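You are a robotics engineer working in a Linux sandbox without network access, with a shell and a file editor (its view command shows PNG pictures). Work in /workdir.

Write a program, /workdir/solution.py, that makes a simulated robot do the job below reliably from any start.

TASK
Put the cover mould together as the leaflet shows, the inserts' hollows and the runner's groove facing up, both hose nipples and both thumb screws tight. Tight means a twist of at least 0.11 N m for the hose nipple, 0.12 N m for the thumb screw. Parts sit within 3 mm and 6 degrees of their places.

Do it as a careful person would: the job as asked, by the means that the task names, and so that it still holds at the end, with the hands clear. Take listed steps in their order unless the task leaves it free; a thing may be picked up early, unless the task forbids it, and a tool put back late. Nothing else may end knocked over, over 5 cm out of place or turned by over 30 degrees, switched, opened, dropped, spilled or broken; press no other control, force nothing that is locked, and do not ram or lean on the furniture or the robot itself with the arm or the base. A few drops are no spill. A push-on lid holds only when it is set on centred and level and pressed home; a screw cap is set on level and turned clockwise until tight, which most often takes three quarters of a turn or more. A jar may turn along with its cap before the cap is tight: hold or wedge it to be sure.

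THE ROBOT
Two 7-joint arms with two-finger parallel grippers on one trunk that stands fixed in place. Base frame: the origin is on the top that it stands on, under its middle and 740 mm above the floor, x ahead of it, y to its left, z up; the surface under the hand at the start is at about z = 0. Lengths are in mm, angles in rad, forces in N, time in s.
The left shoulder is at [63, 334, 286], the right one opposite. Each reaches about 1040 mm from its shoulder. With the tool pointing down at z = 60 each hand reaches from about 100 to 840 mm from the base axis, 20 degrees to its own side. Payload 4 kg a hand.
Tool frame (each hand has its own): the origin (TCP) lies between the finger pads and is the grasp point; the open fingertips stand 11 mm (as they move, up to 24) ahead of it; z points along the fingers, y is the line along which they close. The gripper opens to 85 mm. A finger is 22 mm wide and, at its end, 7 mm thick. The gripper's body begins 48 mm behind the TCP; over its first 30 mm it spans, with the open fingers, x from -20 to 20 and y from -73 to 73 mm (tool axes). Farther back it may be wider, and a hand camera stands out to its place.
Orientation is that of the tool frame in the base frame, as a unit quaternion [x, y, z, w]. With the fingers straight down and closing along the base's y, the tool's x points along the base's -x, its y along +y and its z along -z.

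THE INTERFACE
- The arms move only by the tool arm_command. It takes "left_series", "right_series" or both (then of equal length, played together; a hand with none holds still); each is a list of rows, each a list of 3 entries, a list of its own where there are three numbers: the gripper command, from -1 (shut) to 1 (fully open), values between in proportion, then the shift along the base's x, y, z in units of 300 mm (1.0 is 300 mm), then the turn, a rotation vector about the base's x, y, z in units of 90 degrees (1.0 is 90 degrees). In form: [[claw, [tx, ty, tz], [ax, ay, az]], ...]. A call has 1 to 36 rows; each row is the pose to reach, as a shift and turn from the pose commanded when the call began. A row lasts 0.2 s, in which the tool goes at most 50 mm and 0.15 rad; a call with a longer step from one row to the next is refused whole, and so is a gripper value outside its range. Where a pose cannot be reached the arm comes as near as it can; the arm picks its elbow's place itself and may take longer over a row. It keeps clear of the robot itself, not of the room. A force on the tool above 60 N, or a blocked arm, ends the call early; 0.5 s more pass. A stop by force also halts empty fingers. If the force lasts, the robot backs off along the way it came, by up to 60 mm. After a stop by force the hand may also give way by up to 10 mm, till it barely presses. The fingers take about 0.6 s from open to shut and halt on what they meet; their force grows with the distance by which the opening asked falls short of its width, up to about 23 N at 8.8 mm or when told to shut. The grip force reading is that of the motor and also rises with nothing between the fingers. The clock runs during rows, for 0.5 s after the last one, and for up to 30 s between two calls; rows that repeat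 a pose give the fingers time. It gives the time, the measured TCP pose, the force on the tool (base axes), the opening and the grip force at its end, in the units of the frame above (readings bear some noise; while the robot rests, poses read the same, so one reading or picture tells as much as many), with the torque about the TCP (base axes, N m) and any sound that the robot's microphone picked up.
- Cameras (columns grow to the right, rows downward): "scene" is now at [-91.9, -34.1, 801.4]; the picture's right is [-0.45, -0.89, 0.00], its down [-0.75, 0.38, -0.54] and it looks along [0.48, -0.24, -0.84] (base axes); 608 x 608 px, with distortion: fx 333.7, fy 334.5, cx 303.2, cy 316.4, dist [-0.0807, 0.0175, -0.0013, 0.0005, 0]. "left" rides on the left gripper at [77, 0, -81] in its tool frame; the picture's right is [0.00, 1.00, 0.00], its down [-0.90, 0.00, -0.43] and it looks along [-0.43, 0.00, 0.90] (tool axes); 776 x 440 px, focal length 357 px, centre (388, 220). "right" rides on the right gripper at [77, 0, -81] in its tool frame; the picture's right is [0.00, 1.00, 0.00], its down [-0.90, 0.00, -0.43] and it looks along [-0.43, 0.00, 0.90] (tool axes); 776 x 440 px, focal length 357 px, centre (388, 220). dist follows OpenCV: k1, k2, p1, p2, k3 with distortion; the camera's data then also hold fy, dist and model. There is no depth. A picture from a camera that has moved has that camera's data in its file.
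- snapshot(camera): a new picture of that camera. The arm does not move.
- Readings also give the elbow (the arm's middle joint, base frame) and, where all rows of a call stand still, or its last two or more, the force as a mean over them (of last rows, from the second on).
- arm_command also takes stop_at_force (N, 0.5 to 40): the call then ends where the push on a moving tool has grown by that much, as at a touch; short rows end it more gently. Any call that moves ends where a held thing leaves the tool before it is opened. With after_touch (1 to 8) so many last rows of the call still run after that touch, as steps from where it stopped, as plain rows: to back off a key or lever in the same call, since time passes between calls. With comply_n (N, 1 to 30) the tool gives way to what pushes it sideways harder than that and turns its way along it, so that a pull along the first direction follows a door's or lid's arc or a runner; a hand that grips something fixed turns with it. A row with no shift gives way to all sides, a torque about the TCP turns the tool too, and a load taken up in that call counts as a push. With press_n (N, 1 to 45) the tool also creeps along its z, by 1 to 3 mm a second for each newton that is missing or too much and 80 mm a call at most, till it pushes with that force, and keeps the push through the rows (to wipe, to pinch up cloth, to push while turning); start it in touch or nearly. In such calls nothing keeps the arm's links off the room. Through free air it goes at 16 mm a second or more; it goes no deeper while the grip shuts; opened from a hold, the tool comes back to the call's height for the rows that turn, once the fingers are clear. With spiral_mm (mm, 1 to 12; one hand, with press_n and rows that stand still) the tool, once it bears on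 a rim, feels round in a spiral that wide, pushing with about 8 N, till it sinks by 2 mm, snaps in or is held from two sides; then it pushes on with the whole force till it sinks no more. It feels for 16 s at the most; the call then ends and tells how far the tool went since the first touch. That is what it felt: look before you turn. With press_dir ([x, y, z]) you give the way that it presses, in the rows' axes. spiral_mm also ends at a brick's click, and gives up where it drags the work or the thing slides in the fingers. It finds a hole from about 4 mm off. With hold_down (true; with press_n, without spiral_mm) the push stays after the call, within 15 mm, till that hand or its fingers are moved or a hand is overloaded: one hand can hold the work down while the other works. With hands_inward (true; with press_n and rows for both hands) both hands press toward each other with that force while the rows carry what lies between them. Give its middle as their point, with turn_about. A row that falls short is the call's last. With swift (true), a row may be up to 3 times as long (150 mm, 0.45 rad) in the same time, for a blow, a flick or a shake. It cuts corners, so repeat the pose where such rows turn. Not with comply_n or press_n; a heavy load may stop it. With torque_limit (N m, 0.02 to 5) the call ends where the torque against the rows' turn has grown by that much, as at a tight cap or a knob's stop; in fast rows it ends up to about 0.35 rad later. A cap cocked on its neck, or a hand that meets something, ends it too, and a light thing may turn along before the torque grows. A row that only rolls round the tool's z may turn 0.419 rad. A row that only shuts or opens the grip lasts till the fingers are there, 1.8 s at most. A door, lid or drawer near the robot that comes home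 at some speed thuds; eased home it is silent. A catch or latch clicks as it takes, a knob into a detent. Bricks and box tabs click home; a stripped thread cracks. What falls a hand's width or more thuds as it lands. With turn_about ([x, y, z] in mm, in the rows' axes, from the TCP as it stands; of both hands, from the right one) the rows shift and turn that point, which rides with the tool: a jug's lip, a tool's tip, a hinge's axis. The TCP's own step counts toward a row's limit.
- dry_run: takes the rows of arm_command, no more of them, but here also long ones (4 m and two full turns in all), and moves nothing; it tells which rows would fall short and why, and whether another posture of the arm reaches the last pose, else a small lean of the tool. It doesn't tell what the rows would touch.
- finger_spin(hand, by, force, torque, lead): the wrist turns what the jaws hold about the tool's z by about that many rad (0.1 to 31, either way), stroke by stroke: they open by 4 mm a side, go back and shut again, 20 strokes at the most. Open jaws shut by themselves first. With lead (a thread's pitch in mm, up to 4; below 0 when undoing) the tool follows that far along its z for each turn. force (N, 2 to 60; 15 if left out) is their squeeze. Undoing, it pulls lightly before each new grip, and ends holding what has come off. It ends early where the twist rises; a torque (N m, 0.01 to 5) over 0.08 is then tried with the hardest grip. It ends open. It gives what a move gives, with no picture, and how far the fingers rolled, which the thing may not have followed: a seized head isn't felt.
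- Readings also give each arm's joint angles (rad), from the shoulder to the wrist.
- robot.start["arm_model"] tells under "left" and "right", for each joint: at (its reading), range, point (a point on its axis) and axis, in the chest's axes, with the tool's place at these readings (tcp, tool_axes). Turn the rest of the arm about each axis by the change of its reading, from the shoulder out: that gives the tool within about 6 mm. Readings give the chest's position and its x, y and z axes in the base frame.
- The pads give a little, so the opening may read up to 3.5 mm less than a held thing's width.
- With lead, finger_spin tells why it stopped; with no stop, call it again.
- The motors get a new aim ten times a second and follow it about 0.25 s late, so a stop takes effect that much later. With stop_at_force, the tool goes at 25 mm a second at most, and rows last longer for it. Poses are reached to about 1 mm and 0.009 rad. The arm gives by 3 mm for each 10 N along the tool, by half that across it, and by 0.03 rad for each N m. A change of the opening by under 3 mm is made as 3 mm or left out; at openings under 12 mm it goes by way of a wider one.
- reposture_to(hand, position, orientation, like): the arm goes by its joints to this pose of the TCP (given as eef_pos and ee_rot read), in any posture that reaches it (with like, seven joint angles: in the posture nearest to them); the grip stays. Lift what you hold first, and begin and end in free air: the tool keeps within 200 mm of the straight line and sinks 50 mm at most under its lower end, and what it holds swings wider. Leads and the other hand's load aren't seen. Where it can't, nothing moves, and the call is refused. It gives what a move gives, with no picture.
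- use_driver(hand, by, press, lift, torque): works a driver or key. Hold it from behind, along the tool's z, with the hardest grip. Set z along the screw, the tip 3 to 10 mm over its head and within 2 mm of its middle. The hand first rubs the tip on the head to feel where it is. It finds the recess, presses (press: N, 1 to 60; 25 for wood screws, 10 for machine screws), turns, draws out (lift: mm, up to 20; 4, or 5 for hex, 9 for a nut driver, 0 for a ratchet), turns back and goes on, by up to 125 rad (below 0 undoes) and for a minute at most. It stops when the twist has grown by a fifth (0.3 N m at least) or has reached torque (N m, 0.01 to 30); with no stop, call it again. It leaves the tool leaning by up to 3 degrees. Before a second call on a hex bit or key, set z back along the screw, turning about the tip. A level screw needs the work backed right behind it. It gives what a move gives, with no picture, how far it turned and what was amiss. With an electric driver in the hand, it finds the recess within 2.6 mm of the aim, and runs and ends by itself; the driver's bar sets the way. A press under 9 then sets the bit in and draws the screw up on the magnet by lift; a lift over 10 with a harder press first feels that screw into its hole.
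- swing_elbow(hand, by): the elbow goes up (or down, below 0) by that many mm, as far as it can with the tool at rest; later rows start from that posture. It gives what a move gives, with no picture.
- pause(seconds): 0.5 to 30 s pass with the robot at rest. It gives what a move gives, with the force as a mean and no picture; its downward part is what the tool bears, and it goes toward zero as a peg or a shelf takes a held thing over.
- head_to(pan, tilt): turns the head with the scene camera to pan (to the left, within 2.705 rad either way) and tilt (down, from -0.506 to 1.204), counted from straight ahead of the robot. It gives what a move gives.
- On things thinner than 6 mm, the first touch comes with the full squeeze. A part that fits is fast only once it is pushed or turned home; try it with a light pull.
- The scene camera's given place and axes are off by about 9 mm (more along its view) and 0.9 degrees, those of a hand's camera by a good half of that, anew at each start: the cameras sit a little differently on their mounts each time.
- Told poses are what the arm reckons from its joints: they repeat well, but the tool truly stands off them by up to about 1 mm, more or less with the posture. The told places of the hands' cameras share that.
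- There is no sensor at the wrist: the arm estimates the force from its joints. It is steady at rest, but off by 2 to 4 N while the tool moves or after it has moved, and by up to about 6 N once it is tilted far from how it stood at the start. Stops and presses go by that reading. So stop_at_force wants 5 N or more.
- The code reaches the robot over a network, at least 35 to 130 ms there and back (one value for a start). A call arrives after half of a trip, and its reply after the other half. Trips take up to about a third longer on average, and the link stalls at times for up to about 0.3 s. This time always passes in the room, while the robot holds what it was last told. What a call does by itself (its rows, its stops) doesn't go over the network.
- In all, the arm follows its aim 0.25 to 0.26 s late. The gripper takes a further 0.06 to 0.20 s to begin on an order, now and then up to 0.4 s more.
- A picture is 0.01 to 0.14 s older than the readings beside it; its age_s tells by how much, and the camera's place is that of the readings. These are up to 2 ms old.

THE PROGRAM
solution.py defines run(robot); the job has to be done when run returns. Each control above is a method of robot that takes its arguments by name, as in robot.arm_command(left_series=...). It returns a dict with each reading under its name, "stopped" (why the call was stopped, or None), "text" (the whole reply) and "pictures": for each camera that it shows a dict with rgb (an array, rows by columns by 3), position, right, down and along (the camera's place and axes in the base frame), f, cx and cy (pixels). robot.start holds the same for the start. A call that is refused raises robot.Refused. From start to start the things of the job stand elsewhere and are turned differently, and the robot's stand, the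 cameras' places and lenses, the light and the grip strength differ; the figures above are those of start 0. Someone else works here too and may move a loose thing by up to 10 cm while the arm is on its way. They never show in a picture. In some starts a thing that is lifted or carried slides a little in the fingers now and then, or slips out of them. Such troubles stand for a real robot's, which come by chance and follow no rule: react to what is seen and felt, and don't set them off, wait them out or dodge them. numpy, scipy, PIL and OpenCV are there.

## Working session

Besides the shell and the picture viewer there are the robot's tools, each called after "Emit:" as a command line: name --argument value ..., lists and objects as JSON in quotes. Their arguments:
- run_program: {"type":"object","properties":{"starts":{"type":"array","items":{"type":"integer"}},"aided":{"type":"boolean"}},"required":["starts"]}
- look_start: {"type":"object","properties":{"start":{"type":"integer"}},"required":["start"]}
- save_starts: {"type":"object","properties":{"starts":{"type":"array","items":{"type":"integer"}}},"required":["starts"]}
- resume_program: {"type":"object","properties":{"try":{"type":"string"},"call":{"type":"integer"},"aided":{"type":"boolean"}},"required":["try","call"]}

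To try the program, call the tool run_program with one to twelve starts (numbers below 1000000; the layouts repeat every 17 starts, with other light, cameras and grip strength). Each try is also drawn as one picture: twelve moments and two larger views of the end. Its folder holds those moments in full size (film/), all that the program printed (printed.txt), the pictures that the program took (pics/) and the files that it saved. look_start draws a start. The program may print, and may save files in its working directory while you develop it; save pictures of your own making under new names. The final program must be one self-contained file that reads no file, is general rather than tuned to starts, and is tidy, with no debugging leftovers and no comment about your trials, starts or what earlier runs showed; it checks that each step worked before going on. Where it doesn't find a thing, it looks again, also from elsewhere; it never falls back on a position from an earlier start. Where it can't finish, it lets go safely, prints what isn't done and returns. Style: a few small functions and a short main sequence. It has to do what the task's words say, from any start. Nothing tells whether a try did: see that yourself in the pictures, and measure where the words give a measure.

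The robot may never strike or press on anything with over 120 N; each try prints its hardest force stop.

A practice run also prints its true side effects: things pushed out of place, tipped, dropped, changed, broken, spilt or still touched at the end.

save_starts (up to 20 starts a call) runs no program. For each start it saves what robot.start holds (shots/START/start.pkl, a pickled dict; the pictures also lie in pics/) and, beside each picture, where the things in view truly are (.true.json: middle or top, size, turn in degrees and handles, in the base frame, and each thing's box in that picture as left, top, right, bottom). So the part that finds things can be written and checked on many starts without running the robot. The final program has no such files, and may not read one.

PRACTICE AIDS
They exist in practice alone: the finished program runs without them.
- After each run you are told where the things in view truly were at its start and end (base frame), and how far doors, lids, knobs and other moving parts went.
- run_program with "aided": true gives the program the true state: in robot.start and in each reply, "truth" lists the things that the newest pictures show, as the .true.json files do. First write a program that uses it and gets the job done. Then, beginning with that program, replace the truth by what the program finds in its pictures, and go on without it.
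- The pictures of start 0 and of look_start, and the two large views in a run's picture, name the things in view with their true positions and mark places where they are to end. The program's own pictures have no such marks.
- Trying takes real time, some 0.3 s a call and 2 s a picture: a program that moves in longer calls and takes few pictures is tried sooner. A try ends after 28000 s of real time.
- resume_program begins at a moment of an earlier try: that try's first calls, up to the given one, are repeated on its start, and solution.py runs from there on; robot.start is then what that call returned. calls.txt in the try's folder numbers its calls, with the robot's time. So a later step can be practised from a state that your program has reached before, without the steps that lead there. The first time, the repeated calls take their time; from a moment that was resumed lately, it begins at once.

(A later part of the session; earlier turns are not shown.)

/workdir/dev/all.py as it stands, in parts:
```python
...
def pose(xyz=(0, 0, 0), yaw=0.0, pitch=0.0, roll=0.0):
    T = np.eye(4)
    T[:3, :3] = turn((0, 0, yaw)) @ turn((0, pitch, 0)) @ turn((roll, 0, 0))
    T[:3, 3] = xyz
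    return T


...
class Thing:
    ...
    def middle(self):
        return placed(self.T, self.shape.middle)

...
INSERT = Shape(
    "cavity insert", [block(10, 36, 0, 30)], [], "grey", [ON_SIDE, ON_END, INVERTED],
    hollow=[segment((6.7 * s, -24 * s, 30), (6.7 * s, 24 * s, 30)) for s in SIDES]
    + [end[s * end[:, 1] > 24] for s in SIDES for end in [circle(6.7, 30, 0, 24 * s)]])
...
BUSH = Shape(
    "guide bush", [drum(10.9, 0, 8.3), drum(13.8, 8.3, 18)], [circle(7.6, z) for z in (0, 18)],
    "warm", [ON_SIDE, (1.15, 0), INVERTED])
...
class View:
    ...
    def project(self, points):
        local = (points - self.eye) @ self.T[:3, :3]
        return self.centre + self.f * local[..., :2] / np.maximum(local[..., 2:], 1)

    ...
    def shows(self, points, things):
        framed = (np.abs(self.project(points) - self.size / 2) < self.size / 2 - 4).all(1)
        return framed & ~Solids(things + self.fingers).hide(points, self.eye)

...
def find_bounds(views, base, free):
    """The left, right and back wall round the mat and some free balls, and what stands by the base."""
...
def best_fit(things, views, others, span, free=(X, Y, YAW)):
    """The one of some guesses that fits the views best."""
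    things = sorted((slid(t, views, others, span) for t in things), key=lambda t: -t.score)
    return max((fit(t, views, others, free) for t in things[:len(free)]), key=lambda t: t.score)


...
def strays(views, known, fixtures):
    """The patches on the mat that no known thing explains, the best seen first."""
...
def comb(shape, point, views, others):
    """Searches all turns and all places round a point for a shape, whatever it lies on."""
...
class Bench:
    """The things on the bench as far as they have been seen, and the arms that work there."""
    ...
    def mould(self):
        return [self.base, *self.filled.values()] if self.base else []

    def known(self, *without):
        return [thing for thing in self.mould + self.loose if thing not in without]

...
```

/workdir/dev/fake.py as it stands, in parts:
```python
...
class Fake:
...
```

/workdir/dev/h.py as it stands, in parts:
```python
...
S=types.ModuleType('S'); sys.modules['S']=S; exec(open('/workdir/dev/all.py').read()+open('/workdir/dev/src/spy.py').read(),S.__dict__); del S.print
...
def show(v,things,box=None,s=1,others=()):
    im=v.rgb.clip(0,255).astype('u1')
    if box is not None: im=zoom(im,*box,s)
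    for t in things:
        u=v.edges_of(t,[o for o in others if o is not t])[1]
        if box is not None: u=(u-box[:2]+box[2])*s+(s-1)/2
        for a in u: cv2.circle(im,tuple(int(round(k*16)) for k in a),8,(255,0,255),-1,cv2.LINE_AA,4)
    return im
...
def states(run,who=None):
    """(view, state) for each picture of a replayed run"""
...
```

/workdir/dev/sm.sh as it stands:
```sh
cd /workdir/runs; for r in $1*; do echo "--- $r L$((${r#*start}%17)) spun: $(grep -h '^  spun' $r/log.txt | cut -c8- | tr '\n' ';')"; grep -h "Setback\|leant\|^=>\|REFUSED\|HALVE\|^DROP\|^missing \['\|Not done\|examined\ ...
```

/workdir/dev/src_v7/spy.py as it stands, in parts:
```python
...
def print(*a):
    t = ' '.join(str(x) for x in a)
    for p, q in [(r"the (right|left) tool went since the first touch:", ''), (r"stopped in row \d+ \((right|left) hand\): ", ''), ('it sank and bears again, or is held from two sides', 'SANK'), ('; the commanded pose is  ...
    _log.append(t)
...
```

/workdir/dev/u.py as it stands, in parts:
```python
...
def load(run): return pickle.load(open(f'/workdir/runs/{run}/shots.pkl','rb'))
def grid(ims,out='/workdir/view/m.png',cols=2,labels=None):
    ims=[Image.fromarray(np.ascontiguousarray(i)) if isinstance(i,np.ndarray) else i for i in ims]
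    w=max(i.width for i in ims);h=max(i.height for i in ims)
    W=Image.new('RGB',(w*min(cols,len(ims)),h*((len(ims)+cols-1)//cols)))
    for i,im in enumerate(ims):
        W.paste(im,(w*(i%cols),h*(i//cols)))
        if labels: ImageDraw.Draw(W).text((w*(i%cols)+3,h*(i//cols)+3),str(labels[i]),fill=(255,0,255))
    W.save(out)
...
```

Emit:
run_program --starts '[100,101,102,103,105,106,107,108,110,111,113,114]'

```text
start 100: the program ran to its end; ended at 2451 s after 898 calls; force stops 0; side effects: none; picture: runs/024_start100/film.png
truly, at the start (base frame, mm): runner bar middle [154.0, -342.0, 15.0], turned 172.0 degrees; cavity insert middle [146.0, -79.0, 15.0], turned 97.0 degrees; cavity insert middle [434.0, -100.0, 15.0], turned -165.0 degrees; cavity insert middle [332.0, -90.0, 15.0], turned -121.0 degrees; cavity insert middle [516.0, 1.0, 15.0], turned -153.0 degrees; guide pillar middle [310.0, -513.0, 34.0], turned -90.0 degrees; guide pillar middle [310.0, -563.0, 34.0], turned -90.0 degrees; guide pillar middle [310.0, -613.0, 34.0], turned -90.0 degrees; guide pillar middle [310.0, -663.0, 34.0], turned -90.0 degrees; top plate middle [449.0, -268.0, 10.0], turned -89.0 degrees; guide bush middle [398.0, -470.0, 9.0], turned -53.0 degrees; guide bush middle [499.0, -413.0, 9.0], turned -89.0 degrees; guide bush middle [489.0, -532.0, 9.0], turned 132.0 degrees; guide bush middle [51.0, -567.0, 9.0], turned -49.0 degrees; sprue bush middle [377.0, -622.0, 15.0], turned 61.0 degrees; locating ring middle [448.0, -604.0, 5.0], turned 21.0 degrees
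truly, at the end (base frame, mm): cavity insert middle [281.0, -273.0, 27.0], turned 90.0 degrees; cavity insert middle [319.0, -367.0, 27.0], turned -90.0 degrees; cavity insert middle [281.0, -367.0, 27.0], turned -90.0 degrees; guide pillar middle [254.0, -398.0, 42.0], turned -61.0 degrees; guide pillar middle [254.0, -242.0, 42.0], turned -56.0 degrees; guide pillar middle [346.0, -398.0, 42.0], turned -19.0 degrees; guide pillar middle [346.0, -242.0, 42.0], turned 120.0 degrees; top plate middle [299.0, -320.0, 52.0], turned -90.0 degrees; guide bush middle [253.0, -397.0, 51.0], turned -15.0 degrees; guide bush middle [345.0, -398.0, 51.0], turned -43.0 degrees; guide bush middle [253.0, -242.0, 51.0], turned 158.0 degrees; guide bush middle [345.0, -242.0, 51.0], turned -62.0 degrees; sprue bush middle [299.0, -320.0, 57.0], turned 62.0 degrees; locating ring middle [299.0, -320.0, 67.0], turned 90.0 degrees; hose nipple middle [300.0, -441.0, 43.0], turned 167.0 degrees; hose nipple middle [300.0, -199.0, 43.0], turned -152.0 degrees
robot time 2451.2 calls 898 pictures 139 cpu 305 []

start 101: the program ran to its end; ended at 2011 s after 769 calls; force stops 0; side effects: none; picture: runs/024_start101/film.png
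truly, at the start (base frame, mm): runner bar middle [190.0, 118.0, 15.0], turned 8.0 degrees; cavity insert middle [-11.0, 140.0, 15.0], turned -40.0 degrees; cavity insert middle [415.0, 176.0, 15.0], turned 142.0 degrees; cavity insert middle [121.0, 151.0, 15.0], turned -128.0 degrees; cavity insert middle [273.0, 127.0, 15.0], turned 90.0 degrees; guide pillar middle [210.0, -313.0, 34.0], turned -90.0 degrees; guide pillar middle [210.0, -363.0, 34.0], turned -90.0 degrees; guide pillar middle [210.0, -413.0, 34.0], turned -90.0 degrees; guide pillar middle [210.0, -463.0, 34.0], turned -90.0 degrees; top plate middle [359.0, -81.0, 10.0], turned -89.0 degrees; guide bush middle [29.0, -409.0, 9.0], turned 100.0 degrees; guide bush middle [362.0, -452.0, 9.0], turned -177.0 degrees; guide bush middle [426.0, -445.0, 9.0], turned 54.0 degrees; sprue bush middle [61.0, -159.0, 15.0], turned 63.0 degrees; locating ring middle [325.0, -368.0, 5.0], turned 103.0 degrees; hose nipple middle [314.0, -217.0, 20.0], turned -77.0 degrees
truly, at the end (base frame, mm): guide pillar middle [154.0, -198.0, 42.0], turned -11.0 degrees; guide pillar middle [245.0, -42.0, 42.0], turned -145.0 degrees; guide pillar middle [246.0, -198.0, 42.0], turned 46.0 degrees; guide pillar middle [153.0, -43.0, 42.0], turned -169.0 degrees; top plate middle [200.0, -120.0, 52.0], turned -89.0 degrees; guide bush middle [247.0, -197.0, 51.0], turned 3.0 degrees; guide bush middle [245.0, -42.0, 51.0], turned -105.0 degrees; guide bush middle [155.0, -199.0, 51.0], turned 159.0 degrees; guide bush middle [153.0, -43.0, 51.0], turned 7.0 degrees; sprue bush middle [199.0, -121.0, 57.0], turned 102.0 degrees; locating ring middle [199.0, -121.0, 67.0], turned 91.0 degrees; hose nipple middle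 [200.0, -241.0, 43.0], turned -24.0 degrees; hose nipple middle [200.0, 1.0, 43.0], turned -3.0 degrees; thumb screw middle [199.0, -99.0, 73.0], turned -29.0 degrees; thumb screw middle [200.0, -141.0, 73.0], turned -147.0 degrees; white plug middle [169.0, 411.0, 6.0], turned -90.0 degrees
robot time 2011.4 calls 769 pictures 108 cpu 241 []

start 102: the program ran to its end; ended at 1709 s after 641 calls; force stops 0; side effects: none; picture: runs/024_start102/film.png
truly, at the start (base frame, mm): runner bar middle [456.0, 59.0, 15.0], turned 115.0 degrees; cavity insert middle [273.0, -21.0, 15.0], turned -56.0 degrees; cavity insert middle [461.0, -51.0, 15.0], turned -127.0 degrees; cavity insert middle [150.0, -250.0, 15.0], turned -144.0 degrees; cavity insert middle [311.0, 95.0, 15.0], turned 133.0 degrees; guide pillar middle [310.0, -413.0, 34.0], turned -90.0 degrees; guide pillar middle [310.0, -463.0, 34.0], turned -90.0 degrees; guide pillar middle [310.0, -513.0, 34.0], turned -90.0 degrees; guide pillar middle [310.0, -563.0, 34.0], turned -90.0 degrees; top plate middle [452.0, -202.0, 10.0], turned -87.0 degrees; guide bush middle [398.0, -454.0, 9.0], turned -79.0 degrees; guide bush middle [428.0, -544.0, 9.0], turned -168.0 degrees; guide bush middle [504.0, -449.0, 9.0], turned -71.0 degrees; sprue bush middle [224.0, -514.0, 15.0], turned 170.0 degrees; locating ring middle [528.0, -567.0, 5.0], turned -10.0 degrees; hose nipple middle [193.0, -188.0, 20.0], turned -36.0 degrees
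truly, at the end (base frame, mm): runner bar middle [300.0, -220.0, 27.0], turned 90.0 degrees; cavity insert middle [281.0, -267.0, 27.0], turned -90.0 degrees; cavity insert middle [281.0, -173.0, 27.0], turned 90.0 degrees; cavity insert middle [319.0, -173.0, 27.0], turned 90.0 degrees; cavity insert middle [319.0, -267.0, 27.0], turned 90.0 degrees; guide pillar middle [254.0, -298.0, 42.0], turned -78.0 degrees; guide pillar middle [253.0, -143.0, 42.0], turned -89.0 degrees; guide pillar middle [346.0, -298.0, 42.0], turned -12.0 degrees; guide pillar middle [346.0, -142.0, 42.0], turned 124.0 degrees; top plate middle [300.0, -220.0, 52.0], turned -89.0 degrees; guide bush middle [345.0, -142.0, 51.0], turned 41.0 degrees; guide bush middle [255.0, -299.0, 51.0], turned 43.0 degrees; guide bush middle [347.0, -298.0, 51.0], turned -88.0 degrees; guide bush middle [253.0, -143.0, 51.0], turned -75.0 degrees; sprue bush middle [299.0, -220.0, 57.0], turned -135.0 degrees; locating ring middle [299.0, -220.0, 67.0], turned -90.0 degrees
robot time 1708.5 calls 641 pictures 95 cpu 231 []

start 103: the simulator could not run this start; take another

start 105: the program ran to its end; ended at 2224 s after 814 calls; force stops 0; side effects: none; picture: runs/024_start105/film.png
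truly, at the start (base frame, mm): runner bar middle [262.0, -162.0, 15.0], turned 1.0 degrees; cavity insert middle [68.0, -465.0, 15.0], turned -65.0 degrees; cavity insert middle [341.0, -144.0, 15.0], turned -113.0 degrees; cavity insert middle [313.0, -256.0, 15.0], turned -15.0 degrees; cavity insert middle [119.0, -235.0, 15.0], turned -175.0 degrees; guide pillar middle [210.0, -663.0, 34.0], turned -90.0 degrees; guide pillar middle [210.0, -713.0, 34.0], turned -90.0 degrees; guide pillar middle [210.0, -763.0, 34.0], turned -90.0 degrees; guide pillar middle [210.0, -813.0, 34.0], turned -90.0 degrees; top plate middle [360.0, -440.0, 10.0], turned -90.0 degrees; guide bush middle [389.0, -694.0, 9.0], turned 60.0 degrees; guide bush middle [407.0, -573.0, 9.0], turned 47.0 degrees; guide bush middle [2.0, -635.0, 9.0], turned 18.0 degrees; guide bush middle [265.0, -826.0, 9.0], turned -26.0 degrees; sprue bush middle [173.0, -851.0, 15.0], turned -13.0 degrees; locating ring middle [350.0, -792.0, 5.0], turned 142.0 degrees
truly, at the end (base frame, mm): runner bar middle [201.0, -470.0, 27.0], turned -90.0 degrees; cavity insert middle [181.0, -423.0, 27.0], turned -90.0 degrees; cavity insert middle [220.0, -423.0, 27.0], turned 90.0 degrees; guide pillar middle [154.0, -392.0, 42.0], turned -133.0 degrees; guide pillar middle [154.0, -548.0, 42.0], turned -31.0 degrees; guide pillar middle [246.0, -548.0, 42.0], turned 44.0 degrees; guide pillar middle [246.0, -392.0, 42.0], turned -165.0 degrees; top plate middle [200.0, -470.0, 52.0], turned -90.0 degrees; guide bush middle [245.0, -549.0, 51.0], turned 110.0 degrees; guide bush middle [246.0, -392.0, 51.0], turned 110.0 degrees; guide bush middle [153.0, -548.0, 51.0], turned 110.0 degrees; guide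 bush middle [154.0, -392.0, 51.0], turned -120.0 degrees; sprue bush middle [200.0, -471.0, 57.0], turned -45.0 degrees; locating ring middle [200.0, -471.0, 67.0], turned 89.0 degrees; hose nipple middle [200.0, -349.0, 43.0], turned -121.0 degrees; hose nipple middle [200.0, -591.0, 43.0], turned 27.0 degrees
robot time 2224.3 calls 814 pictures 122 cpu 216 []

start 106: the program ran to its end; ended at 2274 s after 871 calls; force stops 0; side effects: none; picture: runs/024_start106/film.png
truly, at the start (base frame, mm): runner bar middle [310.0, -310.0, 15.0], turned -55.0 degrees; cavity insert middle [59.0, -229.0, 15.0], turned -81.0 degrees; cavity insert middle [487.0, -237.0, 15.0], turned -57.0 degrees; cavity insert middle [223.0, -319.0, 15.0], turned -5.0 degrees; cavity insert middle [268.0, -158.0, 15.0], turned 164.0 degrees; guide pillar middle [260.0, -713.0, 34.0], turned -90.0 degrees; guide pillar middle [260.0, -763.0, 34.0], turned -90.0 degrees; guide pillar middle [260.0, -813.0, 34.0], turned -90.0 degrees; guide pillar middle [260.0, -863.0, 34.0], turned -90.0 degrees; top plate middle [400.0, -517.0, 10.0], turned -88.0 degrees; guide bush middle [35.0, -842.0, 9.0], turned -33.0 degrees; guide bush middle [449.0, -819.0, 9.0], turned -171.0 degrees; guide bush middle [143.0, -750.0, 9.0], turned -118.0 degrees; guide bush middle [527.0, -902.0, 9.0], turned 89.0 degrees; sprue bush middle [441.0, -374.0, 15.0], turned 90.0 degrees; locating ring middle [419.0, -743.0, 5.0], turned -85.0 degrees
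truly, at the end (base frame, mm): runner bar middle [250.0, -520.0, 27.0], turned -90.0 degrees; cavity insert middle [269.0, -473.0, 27.0], turned -90.0 degrees; cavity insert middle [269.0, -567.0, 27.0], turned 90.0 degrees; cavity insert middle [231.0, -473.0, 27.0], turned 90.0 degrees; guide pillar middle [204.0, -598.0, 42.0], turned -14.0 degrees; guide pillar middle [204.0, -442.0, 42.0], turned -104.0 degrees; guide pillar middle [296.0, -599.0, 42.0], turned 41.0 degrees; guide pillar middle [296.0, -443.0, 42.0], turned 124.0 degrees; top plate middle [250.0, -521.0, 52.0], turned -91.0 degrees; guide bush middle [205.0, -443.0, 51.0], turned 77.0 degrees; guide bush middle [296.0, -599.0, 51.0], turned -82.0 degrees; guide bush middle [204.0, -599.0, 51.0], turned -41.0 degrees; guide bush middle [297.0, -443.0, 51.0], turned -92.0 degrees; sprue bush middle [250.0, -521.0, 57.0], turned 82.0 degrees; locating ring middle [250.0, -521.0, 67.0], turned -91.0 degrees; hose nipple middle [250.0, -641.0, 43.0], turned 142.0 degrees
robot time 2274.2 calls 871 pictures 135 cpu 471 []

start 107: the program ran to its end; ended at 1804 s after 725 calls; force stops 0; side effects: none; picture: runs/024_start107/film.png
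truly, at the start (base frame, mm): runner bar middle [307.0, 194.0, 15.0], turned -93.0 degrees; cavity insert middle [317.0, 103.0, 15.0], turned -86.0 degrees; cavity insert middle [382.0, 148.0, 15.0], turned 98.0 degrees; cavity insert middle [211.0, 261.0, 15.0], turned -7.0 degrees; cavity insert middle [488.0, 52.0, 15.0], turned -147.0 degrees; guide pillar middle [310.0, -313.0, 34.0], turned -90.0 degrees; guide pillar middle [310.0, -363.0, 34.0], turned -90.0 degrees; guide pillar middle [310.0, -413.0, 34.0], turned -90.0 degrees; guide pillar middle [310.0, -463.0, 34.0], turned -90.0 degrees; top plate middle [460.0, -90.0, 10.0], turned -90.0 degrees; guide bush middle [371.0, -488.0, 9.0], turned -87.0 degrees; guide bush middle [143.0, -110.0, 9.0], turned -9.0 degrees; guide bush middle [406.0, -292.0, 9.0], turned 139.0 degrees; sprue bush middle [111.0, -216.0, 15.0], turned 174.0 degrees; locating ring middle [409.0, -391.0, 5.0], turned -136.0 degrees; hose nipple middle [522.0, -425.0, 20.0], turned -113.0 degrees
truly, at the end (base frame, mm): runner bar middle [300.0, -120.0, 27.0], turned -90.0 degrees; cavity insert middle [281.0, -73.0, 27.0], turned -90.0 degrees; cavity insert middle [319.0, -167.0, 27.0], turned 90.0 degrees; cavity insert middle [319.0, -73.0, 27.0], turned -90.0 degrees; cavity insert middle [281.0, -167.0, 27.0], turned -90.0 degrees; guide pillar middle [254.0, -197.0, 42.0], turned -56.0 degrees; guide pillar middle [255.0, -41.0, 42.0], turned -75.0 degrees; guide pillar middle [346.0, -198.0, 42.0], turned -11.0 degrees; guide pillar middle [347.0, -42.0, 42.0], turned 57.0 degrees; top plate middle [301.0, -119.0, 52.0], turned -90.0 degrees; guide bush middle [347.0, -41.0, 51.0], turned 130.0 degrees; guide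 bush middle [346.0, -198.0, 51.0], turned -46.0 degrees; guide bush middle [255.0, -41.0, 51.0], turned -82.0 degrees; guide bush middle [254.0, -197.0, 51.0], turned 159.0 degrees; sprue bush middle [301.0, -119.0, 57.0], turned -158.0 degrees; locating ring middle [301.0, -118.0, 67.0], turned -91.0 degrees
robot time 1804.0 calls 725 pictures 110 cpu 213 []

start 108: the program ran to its end; ended at 2048 s after 797 calls; force stops 0; side effects: none; picture: runs/024_start108/film.png
truly, at the start (base frame, mm): runner bar middle [218.0, -206.0, 15.0], turned 129.0 degrees; cavity insert middle [331.0, -236.0, 15.0], turned -123.0 degrees; cavity insert middle [191.0, -327.0, 15.0], turned -79.0 degrees; cavity insert middle [121.0, -165.0, 15.0], turned -66.0 degrees; cavity insert middle [408.0, -213.0, 15.0], turned -100.0 degrees; guide pillar middle [310.0, -663.0, 34.0], turned -90.0 degrees; guide pillar middle [310.0, -713.0, 34.0], turned -90.0 degrees; guide pillar middle [310.0, -763.0, 34.0], turned -90.0 degrees; guide pillar middle [310.0, -813.0, 34.0], turned -90.0 degrees; top plate middle [460.0, -440.0, 10.0], turned -90.0 degrees; guide bush middle [92.0, -739.0, 9.0], turned 21.0 degrees; guide bush middle [406.0, -632.0, 9.0], turned 8.0 degrees; guide bush middle [196.0, -749.0, 9.0], turned 151.0 degrees; guide bush middle [413.0, -791.0, 9.0], turned 22.0 degrees; sprue bush middle [136.0, -579.0, 15.0], turned 26.0 degrees; locating ring middle [480.0, -704.0, 5.0], turned -93.0 degrees
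truly, at the end (base frame, mm): cavity insert middle [281.0, -423.0, 27.0], turned 90.0 degrees; cavity insert middle [281.0, -517.0, 27.0], turned -90.0 degrees; guide pillar middle [254.0, -548.0, 42.0], turned -63.0 degrees; guide pillar middle [254.0, -392.0, 42.0], turned -101.0 degrees; guide pillar middle [346.0, -548.0, 42.0], turned 38.0 degrees; guide pillar middle [346.0, -392.0, 42.0], turned 146.0 degrees; top plate middle [301.0, -470.0, 52.0], turned -90.0 degrees; guide bush middle [346.0, -548.0, 51.0], turned 166.0 degrees; guide bush middle [255.0, -392.0, 51.0], turned -40.0 degrees; guide bush middle [254.0, -548.0, 51.0], turned -132.0 degrees; guide bush middle [347.0, -392.0, 51.0], turned -41.0 degrees; sprue bush middle [301.0, -469.0, 57.0], turned 94.0 degrees; locating ring middle [301.0, -470.0, 67.0], turned -90.0 degrees; hose nipple middle [300.0, -591.0, 43.0], turned -129.0 degrees; hose nipple middle [300.0, -349.0, 43.0], turned 178.0 degrees; thumb screw middle [301.0, -449.0, 73.0], turned -53.0 degrees
robot time 2048.1 calls 797 pictures 122 cpu 296 []

start 110: the simulator could not run this start; take another

start 111: the simulator could not run this start; take another

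start 113: the simulator could not run this start; take another

start 114: the simulator could not run this start; take another
```

```bash
cd /workdir; ls runs | grep ^024; ls runs/024_start103 2>/dev/null; sh dev/sm.sh 024 2>&1 | cut -c1-170; grep -c SLID runs/024*/log.txt; grep -h "spiral" runs/024*/log.txt | cut -c1-120
```

```text
024_start100
024_start101
024_start102
024_start103
024_start105
024_start106
024_start107
024_start108
024_start110
024_start111
024_start113
024_start114
pics
printed.txt
solution.py
--- 024_start100 L15 spun: 19.06 0.2;20.04 0.2;42.48 0.125;43.29 0.125;
1 Setback: stopped (right hand): the held thing left the tool
1 => hose nipple right [ 414.32 -642.79 10.17] -0.3 lean 1.00 w 22.2 # 250
1 Setback: stopped (right hand): the held thing left the tool
1   seek hose nipple None []
1 => hose nipple right [ 514.82 -300.27 11.1 ] -0.0 lean 1.57 w 40.5 # 317
1 Setback: the hose nipple is no longer where it was
1 => hose nipple right [ 513.7 -302.85 15.31] -0.6 lean 2.34 w 22.2 # 348
2 Setback: the held thing left the tool
--- 024_start101 L16 spun: 18.71 0.2;18.69 0.2;31.91 0.2;31.91 0.2;
1 Setback: the right arm has no clear way
--- 024_start102 L0 spun: 18.69 0.2;18.71 0.2;31.91 0.2;31.89 0.2;
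grep: 024_start103/log.txt: No such file or directory
--- 024_start103 L1 spun: 
grep: 024_start103/log.txt: No such file or directory
--- 024_start105 L3 spun: 20.04 0.2;20.04 0.2;42.64 0.125;43.27 0.125;
1 Setback: the held thing left the tool
1   seek top plate None []
1 Setback: the thumb screw is no longer where it was
--- 024_start106 L4 spun: 20.04 0.2;19.06 0.2;42.47 0.125;42.48 0.125;
1 => cavity insert right [219.86 -21.3 10. ] 0.0 lean 2.14 w 72 # 199
1 Setback: the cavity insert is no longer where it was
1   seek cavity insert None []
1 => cavity insert left [ 59.24 -229.21 15. ] 1.0 lean 0.30 w 20 # 294
1 Setback: the grip on the guide bush reads 0 mm
--- 024_start107 L5 spun: 18.69 0.2;18.69 0.2;31.91 0.2;32.15 0.2;
2 Setback: the held thing left the tool
1   examined thumb screw [-0.06 -1.04 4.43 -0.66 -0.56 0.16] 0.77 []
1   examined thumb screw [-0.23 -0.82 5.09 -0.43 -0.77 0.01] 0.79 []
--- 024_start108 L6 spun: 18.69 0.2;18.69 0.2;32.15 0.2;32.41 0.2;
1 Setback: the held thing left the tool
1 => hose nipple right [ 513.15 -548.48 9.99] -0.1 lean 2.14 w 22.2 # 276
1 Setback: the held thing left the tool
1   seek top plate None []
grep: 024_start110/log.txt: No such file or directory
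--- 024_start110 L8 spun: 
grep: 024_start110/log.txt: No such file or directory
grep: 024_start111/log.txt: No such file or directory
--- 024_start111 L9 spun: 
grep: 024_start111/log.txt: No such file or directory
grep: 024_start113/log.txt: No such file or directory
--- 024_start113 L11 spun: 
grep: 024_start113/log.txt: No such file or directory
grep: 024_start114/log.txt: No such file or directory
--- 024_start114 L12 spun: 
grep: 024_start114/log.txt: No such file or directory
runs/024_start100/log.txt:1
runs/024_start101/log.txt:1
runs/024_start102/log.txt:0
runs/024_start105/log.txt:1
runs/024_start106/log.txt:0
runs/024_start107/log.txt:1
runs/024_start108/log.txt:0
```

```bash
cd /workdir; for s in 103 110 111 113 114; do echo "--- $s"; ls -la runs/024_start$s; ls runs/024_start$s/pics | wc -l; cat runs/024_start$s/printed.txt | head; ls -lat runs/024_start$s/pics | head -3; done; ls -la --time-style=full-iso runs/024_start10[0-2]/log.txt runs/024_start10[5-8]/log.txt; free -m; dmesg 2>/dev/null | tail -5
```

```text
--- 103
total 148
drwxr-xr-x  4 agent agent  4096 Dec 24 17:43 .
drwxr-xr-x 99 agent agent  4096 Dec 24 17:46 ..
drwxr-xr-x  2 agent agent 36864 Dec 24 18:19 .link
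drwxr-xr-x  2 agent agent 12288 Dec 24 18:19 pics
-rw-r--r--  1 agent agent     0 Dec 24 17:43 printed.txt
-rw-r--r--  1 agent agent 88551 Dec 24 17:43 solution.py
186
total 44428
drwxr-xr-x 2 agent agent  12288 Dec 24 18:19 .
drwxr-xr-x 4 agent agent   4096 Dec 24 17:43 ..
--- 110
total 148
drwxr-xr-x  4 agent agent  4096 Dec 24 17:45 .
drwxr-xr-x 99 agent agent  4096 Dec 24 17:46 ..
drwxr-xr-x  2 agent agent 36864 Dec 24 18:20 .link
drwxr-xr-x  2 agent agent 12288 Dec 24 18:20 pics
-rw-r--r--  1 agent agent     0 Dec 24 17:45 printed.txt
-rw-r--r--  1 agent agent 88551 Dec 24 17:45 solution.py
252
total 64404
drwxr-xr-x 2 agent agent  12288 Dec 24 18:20 .
drwxr-xr-x 4 agent agent   4096 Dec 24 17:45 ..
--- 111
total 148
drwxr-xr-x  4 agent agent  4096 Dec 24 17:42 .
drwxr-xr-x 99 agent agent  4096 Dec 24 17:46 ..
drwxr-xr-x  2 agent agent 36864 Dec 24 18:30 .link
drwxr-xr-x  2 agent agent 12288 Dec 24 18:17 pics
-rw-r--r--  1 agent agent     0 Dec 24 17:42 printed.txt
-rw-r--r--  1 agent agent 88551 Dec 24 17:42 solution.py
186
total 47248
drwxr-xr-x 2 agent agent  12288 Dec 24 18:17 .
drwxr-xr-x 4 agent agent   4096 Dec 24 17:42 ..
--- 113
total 148
drwxr-xr-x  4 agent agent  4096 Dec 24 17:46 .
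drwxr-xr-x 99 agent agent  4096 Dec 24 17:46 ..
drwxr-xr-x  2 agent agent 36864 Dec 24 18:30 .link
drwxr-xr-x  2 agent agent 12288 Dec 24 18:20 pics
-rw-r--r--  1 agent agent     0 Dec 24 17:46 printed.txt
-rw-r--r--  1 agent agent 88551 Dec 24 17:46 solution.py
188
total 47916
drwxr-xr-x 2 agent agent  12288 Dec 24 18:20 .
drwxr-xr-x 4 agent agent   4096 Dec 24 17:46 ..
--- 114
total 148
drwxr-xr-x  4 agent agent  4096 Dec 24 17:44 .
drwxr-xr-x 99 agent agent  4096 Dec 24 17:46 ..
drwxr-xr-x  2 agent agent 36864 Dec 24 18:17 .link
drwxr-xr-x  2 agent agent 12288 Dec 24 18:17 pics
-rw-r--r--  1 agent agent     0 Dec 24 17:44 printed.txt
-rw-r--r--  1 agent agent 88551 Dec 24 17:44 solution.py
218
total 51808
drwxr-xr-x 2 agent agent  12288 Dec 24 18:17 .
drwxr-xr-x 4 agent agent   4096 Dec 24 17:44 ..
-rw-r--r-- 1 agent agent 15090 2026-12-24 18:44:10.466944010 +0000 runs/024_start100/log.txt
-rw-r--r-- 1 agent agent 11273 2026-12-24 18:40:46.082467303 +0000 runs/024_start101/log.txt
-rw-r--r-- 1 agent agent 11733 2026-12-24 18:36:22.476581324 +0000 runs/024_start102/log.txt
-rw-r--r-- 1 agent agent 12660 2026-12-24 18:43:41.953770195 +0000 runs/024_start105/log.txt
-rw-r--r-- 1 agent agent 13011 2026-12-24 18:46:33.286769517 +0000 runs/024_start106/log.txt
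-rw-r--r-- 1 agent agent 13955 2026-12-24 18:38:01.853286323 +0000 runs/024_start107/log.txt
-rw-r--r-- 1 agent agent 14317 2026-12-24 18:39:39.747191729 +0000 runs/024_start108/log.txt
               total        used        free      shared  buff/cache   available
Mem:            3984         369        3517          13         339        3615
Swap:              0           0           0
```

```bash
cd /workdir; echo 101; grep -B5 -A14 "Setback" runs/024_start101/log.txt | cut -c1-150; echo 106; grep -v "^  \(pre\|hand\|host\|pressed\|seat\|inspect\)" runs/024_start106/log.txt | cut -c1-150 | head -50
```

```text
101
  pressed 8 [ 0.74 -0.47 1.1 0 0 -0.17] [ 0.4 -1.4 8.8] 27.3
  host [-0.4 0.22 -0.16] 0.9 126
  seat 0.0 [-0.2 0.01 0 ] 0.91 []
== guide bush right [ 28.87 -408.93 9. ] 1.0 lean 0.80 w 27.6 # 461
  pre [-0.91 -0.05 0 0 0 0 ] 0.67
Setback: the right arm has no clear way
TROUBLE [ 14.8 -410.1 82. ] 27.9 # 465
   #489 arm_command {'stop_at_force': 5} 2.5s ["TOUCH"]
  found guide bush [ 338.88 -121.21 9. ] [0 0 1.] 0.88 []
  inspect guide pillar 0.4 0.92 202
  inspect guide pillar 0.0 0.88 202
  inspect guide bush 0.8 0.86 272
  inspect guide bush 0.3 0.94 294
== guide bush right [ 338.88 -121.21 9. ] 1.0 lean 0.10 w 27.6 # 523
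  pre [ 0.56 0.41 0 0 0 0 ] 0.86
  hand (([ 0.21, 0 , 0 ]), 0.8) (([-0.56, 0.89, -1.48]), 0.75) 0.72 27.5 []
  host [-0.1 -0.17 0.04] 0.84 108
  pressed 8 [-0.03 0.06 0.88 -0.06 -0.12 -0.01] [-1. 0.8 8.6] 27.5
  host [ 0 -0.4 -0.43] 0.73 70
  seat 0.0 [ 0.49 -0.03 0 ] 0.87 []
106
calib right 5 [ 250.04 -520.29 0 ] 0.0007 0.9 [ 1.11 0.7 1. 0.29 0.09 -0.08]
   ? [ 310. -311.] 1409 [('runner bar*', 0.76), ('runner bar', 0.73), ('runner bar*', 0.3)]
   ? [ 52. -229.] 1439 [('cavity insert', 0.35), ('sprue bush', 0.07)]
   ? [ 52. -229.] 1448 [('cavity insert', 0.35), ('sprue bush', 0.07)]
   ? [220. -92.] 470 [('guide bush', 0.28), ('stand', 0.27), ('hose nipple', 0.26)]
   ? [216. -94.] 371 [('guide bush', 0.3), ('stand', 0.28), ('hose nipple', 0.26)]
   ? [216. -94.] 392 [('guide bush', 0.27), ('hose nipple', 0.23), ('stand', 0.21)]
   ? [216. -64.] 397 [('stand', 0.26), ('guide bush', 0.24), ('hose nipple', 0.19)]
   ? [216. -64.] 415 [('runner bar', 0.27), ('hose nipple', 0.24), ('guide bush', 0.23)]
   ? [214. -62.] 380 [('guide bush', 0.29), ('runner bar', 0.28), ('stand', 0.24)]
   ? [212. -5.] 149 [('thumb screw', 0.41), ('sprue bush', 0.28)]
   ? [211. -5.] 181 [('thumb screw', 0.39), ('sprue bush', 0.33)]
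   ? [ 52. -229.] 1439 [('cavity insert', 0.35), ('cavity insert*', 0.28), ('cavity insert*', 0.26)]
   ? [ 52. -229.] 1448 [('cavity insert', 0.35), ('cavity insert*', 0.28), ('cavity insert*', 0.26)]
   ? [216. -32.] 378 [('cavity insert*', 0.49), ('cavity insert*', 0.35), ('cavity insert', 0.24)]
   ? [ 50. -206.] 642 [('cavity insert*', 0.33), ('thumb screw*', 0.18), ('cavity insert*', 0.17)]
   ? [371. -21.] 830 [('cavity insert*', 0.28), ('cavity insert', 0.24), ('cavity insert*', 0.21)]
missing [] [('cavity insert', ([220., -21., 10.]), 0.49)] # 66
== runner bar right [ 309.92 -310.61 15. ] 1.0 lean 0.00 w 14 # 70
== cavity insert right [ 486.96 -235.96 15. ] 1.0 lean 0.00 w 20 # 101
== cavity insert right [ 267.7 -158.02 15. ] 1.0 lean 0.10 w 20 # 134
== cavity insert right [ 222.61 -318.18 15. ] 1.0 lean 0.30 w 20 # 167
=> cavity insert right [219.86 -21.3 10. ] 0.0 lean 2.14 w 72 # 199
Setback: the cavity insert is no longer where it was
TROUBLE [223.5 -20.8 67.5] 85.2 # 200
   ? [285. 11.] 378 [('cavity insert*', 0.3), ('cavity insert*', 0.14), ('cavity insert', 0.12)]
  comb cavity insert [269.31 26.43 7.87] [-0.05 0.95 0.3 ] 0.39 432 431 []
  seek cavity insert None []
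   ? [ 53. -229.] 1441 [('cavity insert', 0.36)]
   ? [ 53. -229.] 1444 [('cavity insert', 0.36)]
   ? [372. -22.] 806 [('cavity insert', 0.28)]
   ? [ 53. -229.] 1441 [('cavity insert', 0.36), ('cavity insert*', 0.31), ('cavity insert*', 0.22)]
  found cavity insert [ 59.24 -229.21 15. ] [ 0 0 1.] 0.36 []
   ? [217. -32.] 413 [('cavity insert*', 0.48), ('cavity insert*', 0.35), ('cavity insert', 0.24)]
  found cavity insert [219.83 -21.44 10. ] [-1. 0.01 0 ] 0.48 []
   ? [216. -32.] 442 [('cavity insert*', 0.48), ('cavity insert*', 0.32), ('cavity insert', 0.2)]
  found cavity insert [219.81 -21.45 10. ] [-1. 0.01 0 ] 0.48 []
   ? [372. -22.] 806 [('cavity insert*', 0.3), ('cavity insert', 0.28), ('cavity insert*', 0.13)]
calib left 5 [ 248.86 -520.58 0 ] -0.0007 0.87 [-0.65 -0.47 -8.8 -0.65 0.62 -0.12]
=> cavity insert left [ 59.24 -229.21 15. ] 1.0 lean 0.30 w 20 # 294
   ? [248. -35.] 448 [('cavity insert', 0.29)]
   ? [ 370. -301.] 1861 [('cavity insert*', 0.63), ('cavity insert', 0.63), ('cavity insert*', 0.3)]
   ? [ 370. -301.] 1876 [('cavity insert*', 0.64), ('cavity insert', 0.63), ('cavity insert*', 0.3)]
   ? [ 371. -300.] 1729 [('cavity insert*', 0.64), ('cavity insert', 0.64), ('cavity insert*', 0.3)]
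   ? [248. -35.] 448 [('cavity insert*', 0.31), ('cavity insert', 0.29), ('cavity insert*', 0.24)]
  comb cavity insert [ 370.86 -302.12 14.44] [-0.01 0.13 0.99] 0.63 315 314 []
  found cavity insert [ 370.86 -302.12 14.44] [-0.01 0.13 0.99] 0.63 []
== cavity insert right [ 370.86 -302.12 14.44] 1.0 lean 0.00 w 20 # 329
== hose nipple right [ 124.74 -625.39 20. ] 1.0 lean 0.00 w 22.2 # 346
  turning right lean 0.00
```

```bash
cd /workdir/dev; for s in 100 101 102 103 105 106 107 108 110 111 113 114; do echo -n "$s: "; ls -l --time-style=+%H:%M ../runs/024_start$s/pics/*.png | awk '{print $6}' | awk -F: '{m=$1*60+$2} m>=18*60+14 && m<=18*60+33 {printf "%s ", $2}'; echo; done
python3 - <<'E'
from u import *
import glob
ims=[];lab=[]
for s in (103,110,111,113,114):
    f=sorted(glob.glob(f'/workdir/runs/024_start{s}/pics/*.png'))[-1]; ims.append(Image.open(f).convert('RGB').resize((517,293))); lab.append(f[14:])
grid(ims,cols=3,labels=lab)
E
```

```text
100: 
101: 
102: 
103: 
105: 
106: 
107: 
108: 
110: 
111: 
113: 
114: 
```

View /workdir/view/m.png

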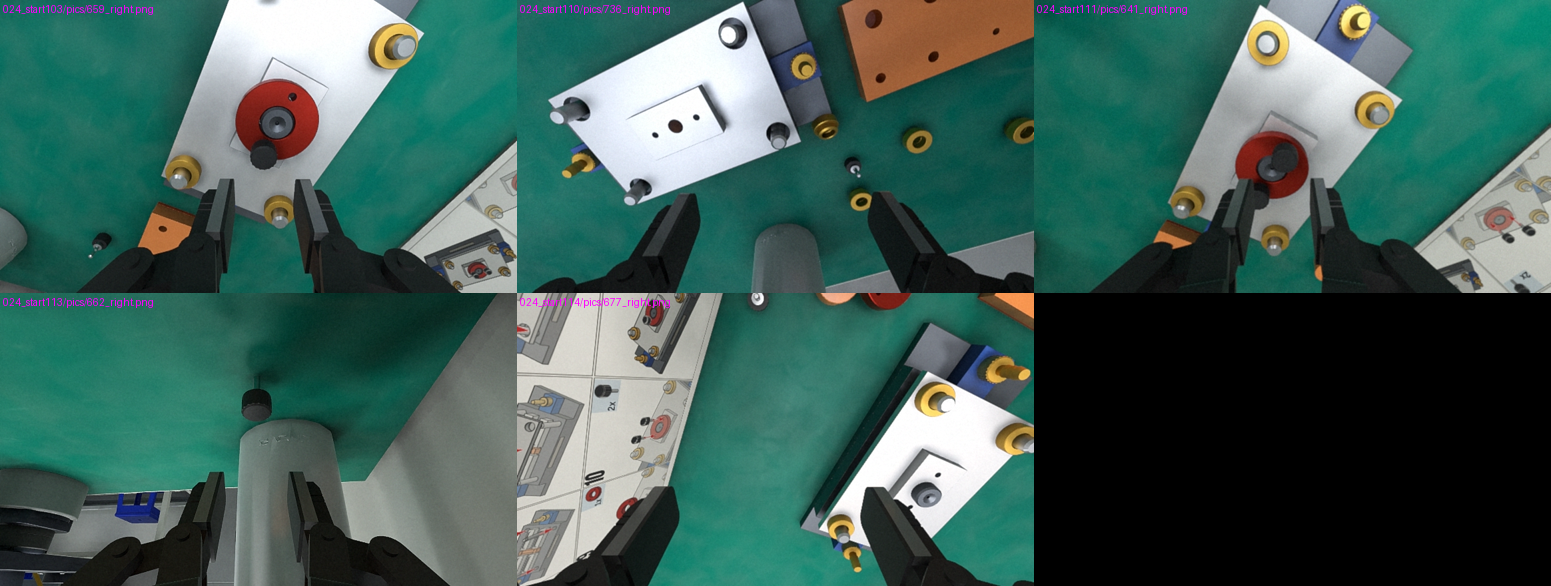

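```bash
cd /workdir/dev; python3 - <<'E'
import glob,os,time
for s in (100,101,102,103,105,106,107,108,110,111,113,114):
    t=sorted(os.path.getmtime(f) for f in glob.glob(f'/workdir/runs/024_start{s}/pics/*.png'))
    if t: print(s,len(t),' '.join(sorted({time.strftime('%H%M',time.gmtime(x))[1:] for x in t}))[-130:])
    else: print(s,'none')
E
cat > x6.py <<'E'
from h import *
import resource,tracemalloc
S.print=lambda *a:None
rss=lambda:resource.getrusage(0).ru_maxrss//1024
run='024_start106'; print('base',rss())
st=pickle.load(open(f'/workdir/runs/{run}/states.pkl','rb'))
n0=min(n for n,s in st.items() if s['loose'])
tracemalloc.start()
VS=list(states(run,[n for n in st if n<=n0])); ref=VS[-1][1]; V=[v for v,s in VS[:-1]]
M=lambda k:(print(k,[x>>20 for x in tracemalloc.get_traced_memory()],rss()),tracemalloc.reset_peak())
M('%d views'%len(VS))
b=Bench(Fake(4,S)); b.base=ref.mould[0]; b.bounds=ref.bounds
find_bounds(V,b.base,b.free); M('bounds')
strays(V[-9:],b.known(),b.body+b.bounds); M('strays')
comb(BUSH,np.array([300,-300,20.]),V[-3:],ref.mould+ref.loose+b.bounds); M('comb')
E
OMP_NUM_THREADS=1 python3 x6.py
```

```text
100 142 000
101 111 000
102 98 000
103 93 000
105 125 000
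106 138 000
107 113 000
108 125 000
110 126 000
111 93 000
113 94 000
114 109 000
base 106
17 views [157, 254] 373
bounds [160, 176] 373
strays [160, 209] 373
comb [160, 298] 429
```

```bash
cd /workdir/dev; cat > x7.py <<'E'
from h import *
run='024_start106'
st=pickle.load(open(f'/workdir/runs/{run}/states.pkl','rb'))
n0=min(n for n,s in st.items() if s['loose'])
VS=list(states(run,[n for n in st if n<=n0])); ref=VS[-1][1]; V=[v for v,s in VS[:-1]][-9:]
t=Thing(INSERT,pose((59,-229,0),np.radians(9))); ims=[]; lab=[]
for v in V:
    if v.shows(t.middle[None],[])[0]:
        f=best_fit([t],[v],ref.mould+ref.bounds,4); u=v.project(t.middle); print(v.n,norm(v.eye-t.middle).round(),u,f.score,f.sight)
        ims.append(show(v,[],(u[0],u[1],80),2.4)); lab.append(v.n)
grid(ims,cols=4,labels=lab)
E
OMP_NUM_THREADS=1 python3 x7.py
```

```text
53 430.0 [691.39 286.96] 0.06287149453580063 110.16611373034907
58 340.0 [353.06 206.11] 0.6051311484322024 154.1185694959362
62 370.0 [517.34 365.06] 0.7011824687440507 66.58146910958052
```

View /workdir/view/m.png

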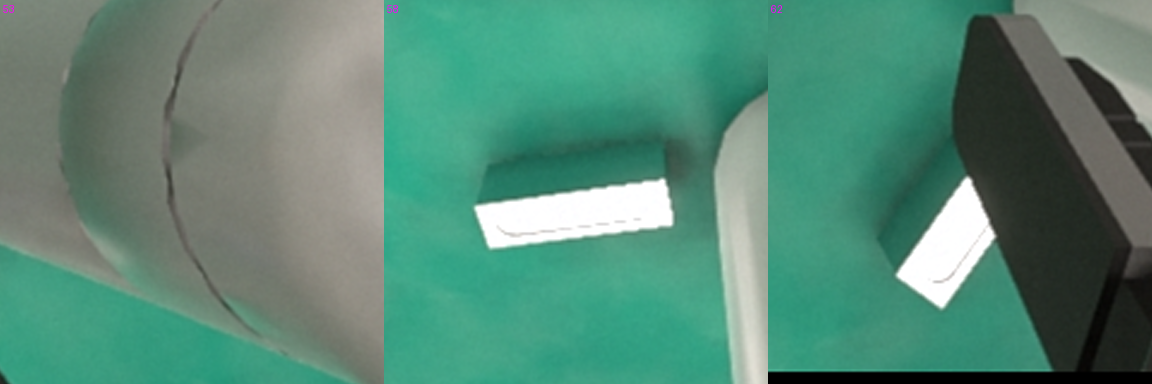

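```bash
cd /workdir; for s in 105 108; do echo $s; grep -B12 -A12 "seek top" runs/024_start$s/log.txt | cut -c1-150; done; echo 100; sed -n '/== hose nipple/,/== guide pillar/p' runs/024_start100/log.txt | grep -v "inspect\|host\|seat" | cut -c1-150 | tail -52
```

```text
105
  inspect guide pillar 0.6 0.88 241
  inspect guide pillar 0.2 0.80 243
  inspect guide pillar 0.3 0.87 239
  inspect runner bar 0.3 0.79 280
  inspect cavity insert 0.1 0.91 267
  inspect cavity insert 0.3 0.84 254
  inspect cavity insert 0.4 0.84 261
  inspect cavity insert 0.6 0.87 259
  inspect guide pillar 0.6 0.83 243
  inspect guide pillar 0.4 0.86 241
  inspect guide pillar 0.3 0.78 242
  inspect guide pillar 0.2 0.92 242
  seek top plate None []
  found top plate [ 360.99 -440.94 10. ] [0 0 1.] 0.8 []
== top plate right [ 360.99 -440.94 10. ] 1.0 lean 0.20 w 44 # 467
  pre [-0.44 0.57 0 0 0 0.04] 0.95
  hand (([ 0.1, 0 , 0 ]), 0.92) (([ 0.01, 0.17, 0 ]), 0.94) 0.94 44.0 []
  host [-3.01 -2.99 0 ] 0.0 0
  pressed 8 [-0.22 -0.64 0.36 0.07 -0.02 -0.02] [0.2 0.8 3. ] 44.0
  host [0.44 0.36 0.1 ] 0.85 8
  seat 0.0 [-0.02 -0.3 0.07] 0.95 []
== guide bush right [ 2.39 -635.04 9. ] 1.0 lean 0.00 w 27.6 # 484
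  pre [-0.28 0 0 0 0 0 ] 0.87
  hand (([ 0.29, 0 , 0 ]), 0.71) (([-0.09, 0.36, -1.13]), 0.74) 0.74 27.5 []
  host [ 0.16 -0.01 -0.03] 0.91 146
108
  inspect guide pillar 0.4 0.90 240
  inspect guide pillar 0.6 0.84 244
  inspect guide pillar 0.5 0.88 240
  inspect runner bar 0.6 0.81 269
  inspect cavity insert 0.0 0.81 285
  inspect cavity insert 0.4 0.66 277
  inspect cavity insert 0.2 0.83 267
  inspect cavity insert 0.5 0.81 265
  inspect guide pillar 0.8 0.85 244
  inspect guide pillar 0.3 0.87 241
  inspect guide pillar 0.4 0.85 241
  inspect guide pillar 0.3 0.87 237
  seek top plate None []
  found top plate [ 458.94 -439.29 10. ] [0 0 1.] 0.94 []
== top plate right [ 458.94 -439.29 10. ] 1.0 lean 0.00 w 44 # 527
  pre [ 0.05 -0.1 0 0 0 0.01] 0.93
  hand (([-0.84, 0 , 0 ]), 0.91) (([-0.86, 0.06, 0.13]), 0.92) 0.88 44.1 []
  host [-3. -3. 0] 0.0 0
  pressed 8 [-0.36 0.31 3.2 0.08 0.08 0.07] [ 0.2 0.4 -2.9] 44.1
  pressed 11 [-0.06 0.11 0.2 0 0 0.07] [-0.7 0.9 5.6] 44.1
  host [-0.13 0.05 -0.13] 0.78 8
  seat 0.0 [0.09 0.07 0.04] 0.95 []
== guide bush right [ 196.26 -749. 9. ] 1.0 lean 0.00 w 27.6 # 545
  pre [-0.11 0.1 0 0 0 0 ] 0.85
  hand (([ 0.73, 0 , 0 ]), 0.72) (([-0.38, 1.11, -1.52]), 0.75) 0.74 28.1 []
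100
   ? [ 415. -643.] 576 [('hose nipple', 0.32)]
   ? [ 415. -643.] 590 [('hose nipple', 0.32)]
   ? [ 411. -642.] 551 [('hose nipple', 0.32)]
   ? [ 415. -643.] 576 [('hose nipple*', 0.68), ('hose nipple*', 0.4), ('hose nipple', 0.32)]
  found hose nipple [ 414.32 -642.79 10.17] [ 0.95 0.05 -0.3 ] 0.68 []
=> hose nipple right [ 414.32 -642.79 10.17] -0.3 lean 1.00 w 22.2 # 250
  pre [-0.22 0.23 0.69 0.31 0 0.1 ] 0.75
   #259 reposture_to  1.5s ['heard: thud', 'stopped (right hand): the held thing left the tool']
MISS [ 174.8 -109.64 189.44 -0.02 -0.21 -0.53] [ 0.8 0.45 0.06 1.74 0.69 1.26 -2.43]
Setback: stopped (right hand): the held thing left the tool
TROUBLE [ 470.3 -206. 245. ] 0.0 # 259
   ? [ 516. -301.] 333 [('hose nipple', 0.26)]
   ? [ 522. -304.] 159 [('hose nipple*', 0.26), ('hose nipple*', 0.24), ('hose nipple', 0.12)]
   ? [ 516. -301.] 333 [('hose nipple', 0.26), ('hose nipple*', 0.26), ('hose nipple*', 0.22)]
  comb hose nipple [ 556.2 -272.57 51.77] [0.35 0.85 0.39] 0.44 393 393 []
  seek hose nipple None []
   ? [ 518. -323.] 97 [('hose nipple', 0.25)]
   ? [278. 102.] 254 [('hose nipple', 0.25)]
   ? [ 518. -303.] 290 [('hose nipple*', 0.4), ('hose nipple*', 0.34), ('hose nipple', 0.22)]
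  found hose nipple [ 514.82 -300.27 11.1 ] [ 0.16 -0.99 0 ] 0.4 []
   ? [265. 106.] 485 [('hose nipple*', 0.3), ('hose nipple*', 0.23), ('hose nipple', 0.14)]
   ? [265. 137.] 487 [('hose nipple*', 0.37), ('hose nipple*', 0.28), ('hose nipple', 0.14)]
   ? [265. 231.] 575 [('hose nipple*', 0.38), ('hose nipple*', 0.33), ('hose nipple', 0.19)]
   ? [278. 102.] 254 [('hose nipple', 0.25), ('hose nipple*', 0.25), ('hose nipple*', 0.23)]
=> hose nipple right [ 514.82 -300.27 11.1 ] -0.0 lean 1.57 w 40.5 # 317
  pre [0 -9.1 7.07 2.23 0 0 ] 0.23
Setback: the hose nipple is no longer where it was
TROUBLE [ 509.7 -300.1 78.5] 55.3 # 318
   ? [ 522. -317.] 81 [('hose nipple*', 0.35), ('hose nipple*', 0.21), ('hose nipple', 0.04)]
   ? [ 521. -309.] 170 [('hose nipple*', 0.36), ('hose nipple', 0.2), ('hose nipple*', 0.14)]
  comb hose nipple [ 513.7 -302.85 15.31] [ 0.35 -0.7 -0.63] 0.80 285 284 []
  found hose nipple [ 513.7 -302.85 15.31] [ 0.35 -0.7 -0.63] 0.8 []
=> hose nipple right [ 513.7 -302.85 15.31] -0.6 lean 2.34 w 22.2 # 348
  pre [ 0.14 -0.49 -0.27 -0.66 0.11 -0.54] 0.71
   #359 arm_command {'stop_at_force': 5} 2.3s ["TOUCH"]
   ? [297. -99.] 539 [('hose nipple', 0.34)]
   ? [297. -99.] 528 [('hose nipple*', 0.58), ('hose nipple*', 0.38), ('hose nipple', 0.17)]
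   ? [297. -99.] 539 [('hose nipple*', 0.59), ('hose nipple*', 0.36), ('hose nipple', 0.34)]
   ? [303. -99.] 532 [('hose nipple*', 0.59), ('hose nipple*', 0.37), ('hose nipple', 0.18)]
   ? [267. 102.] 454 [('hose nipple*', 0.41), ('hose nipple*', 0.27), ('hose nipple', 0.04)]
   ? [267. 132.] 482 [('hose nipple*', 0.26), ('hose nipple', 0.19), ('hose nipple*', 0.13)]
  comb hose nipple [ 300.19 -100.37 11.89] [-0.01 -1. 0 ] 0.64 383 384 []
  found hose nipple [ 300.19 -100.37 11.89] [-0.01 -1. 0 ] 0.64 []
== hose nipple right [ 300.19 -100.37 11.89] 0.0 lean 0.80 w 22.2 # 377
  pre [ 0 -0.39 0.88 -0.68 0 0 ] 0.58
  hand (([0.58, 0 , 0 ]), 0.69) (([-0.14, 1.05, -4.4 ]), 0.72) 0.71 21.7 []
  pressed 8 [ 1.01 -1.12 0.8 0 -0.23 0.01] [-1.3 -2.4 4.8] 21.7
  turning right lean 0.00
   #429 finger_spin  12.9s ['fingers rolled: 0.035', 'stopped: TWIST']
   #432 finger_spin  13.2s ['fingers rolled: 0.035', 'stopped: TWIST']
  spun 20.04 0.2
== guide pillar right [ 309.79 -512.79 34. ] 1.0 lean 0.10 w 14 # 440
```

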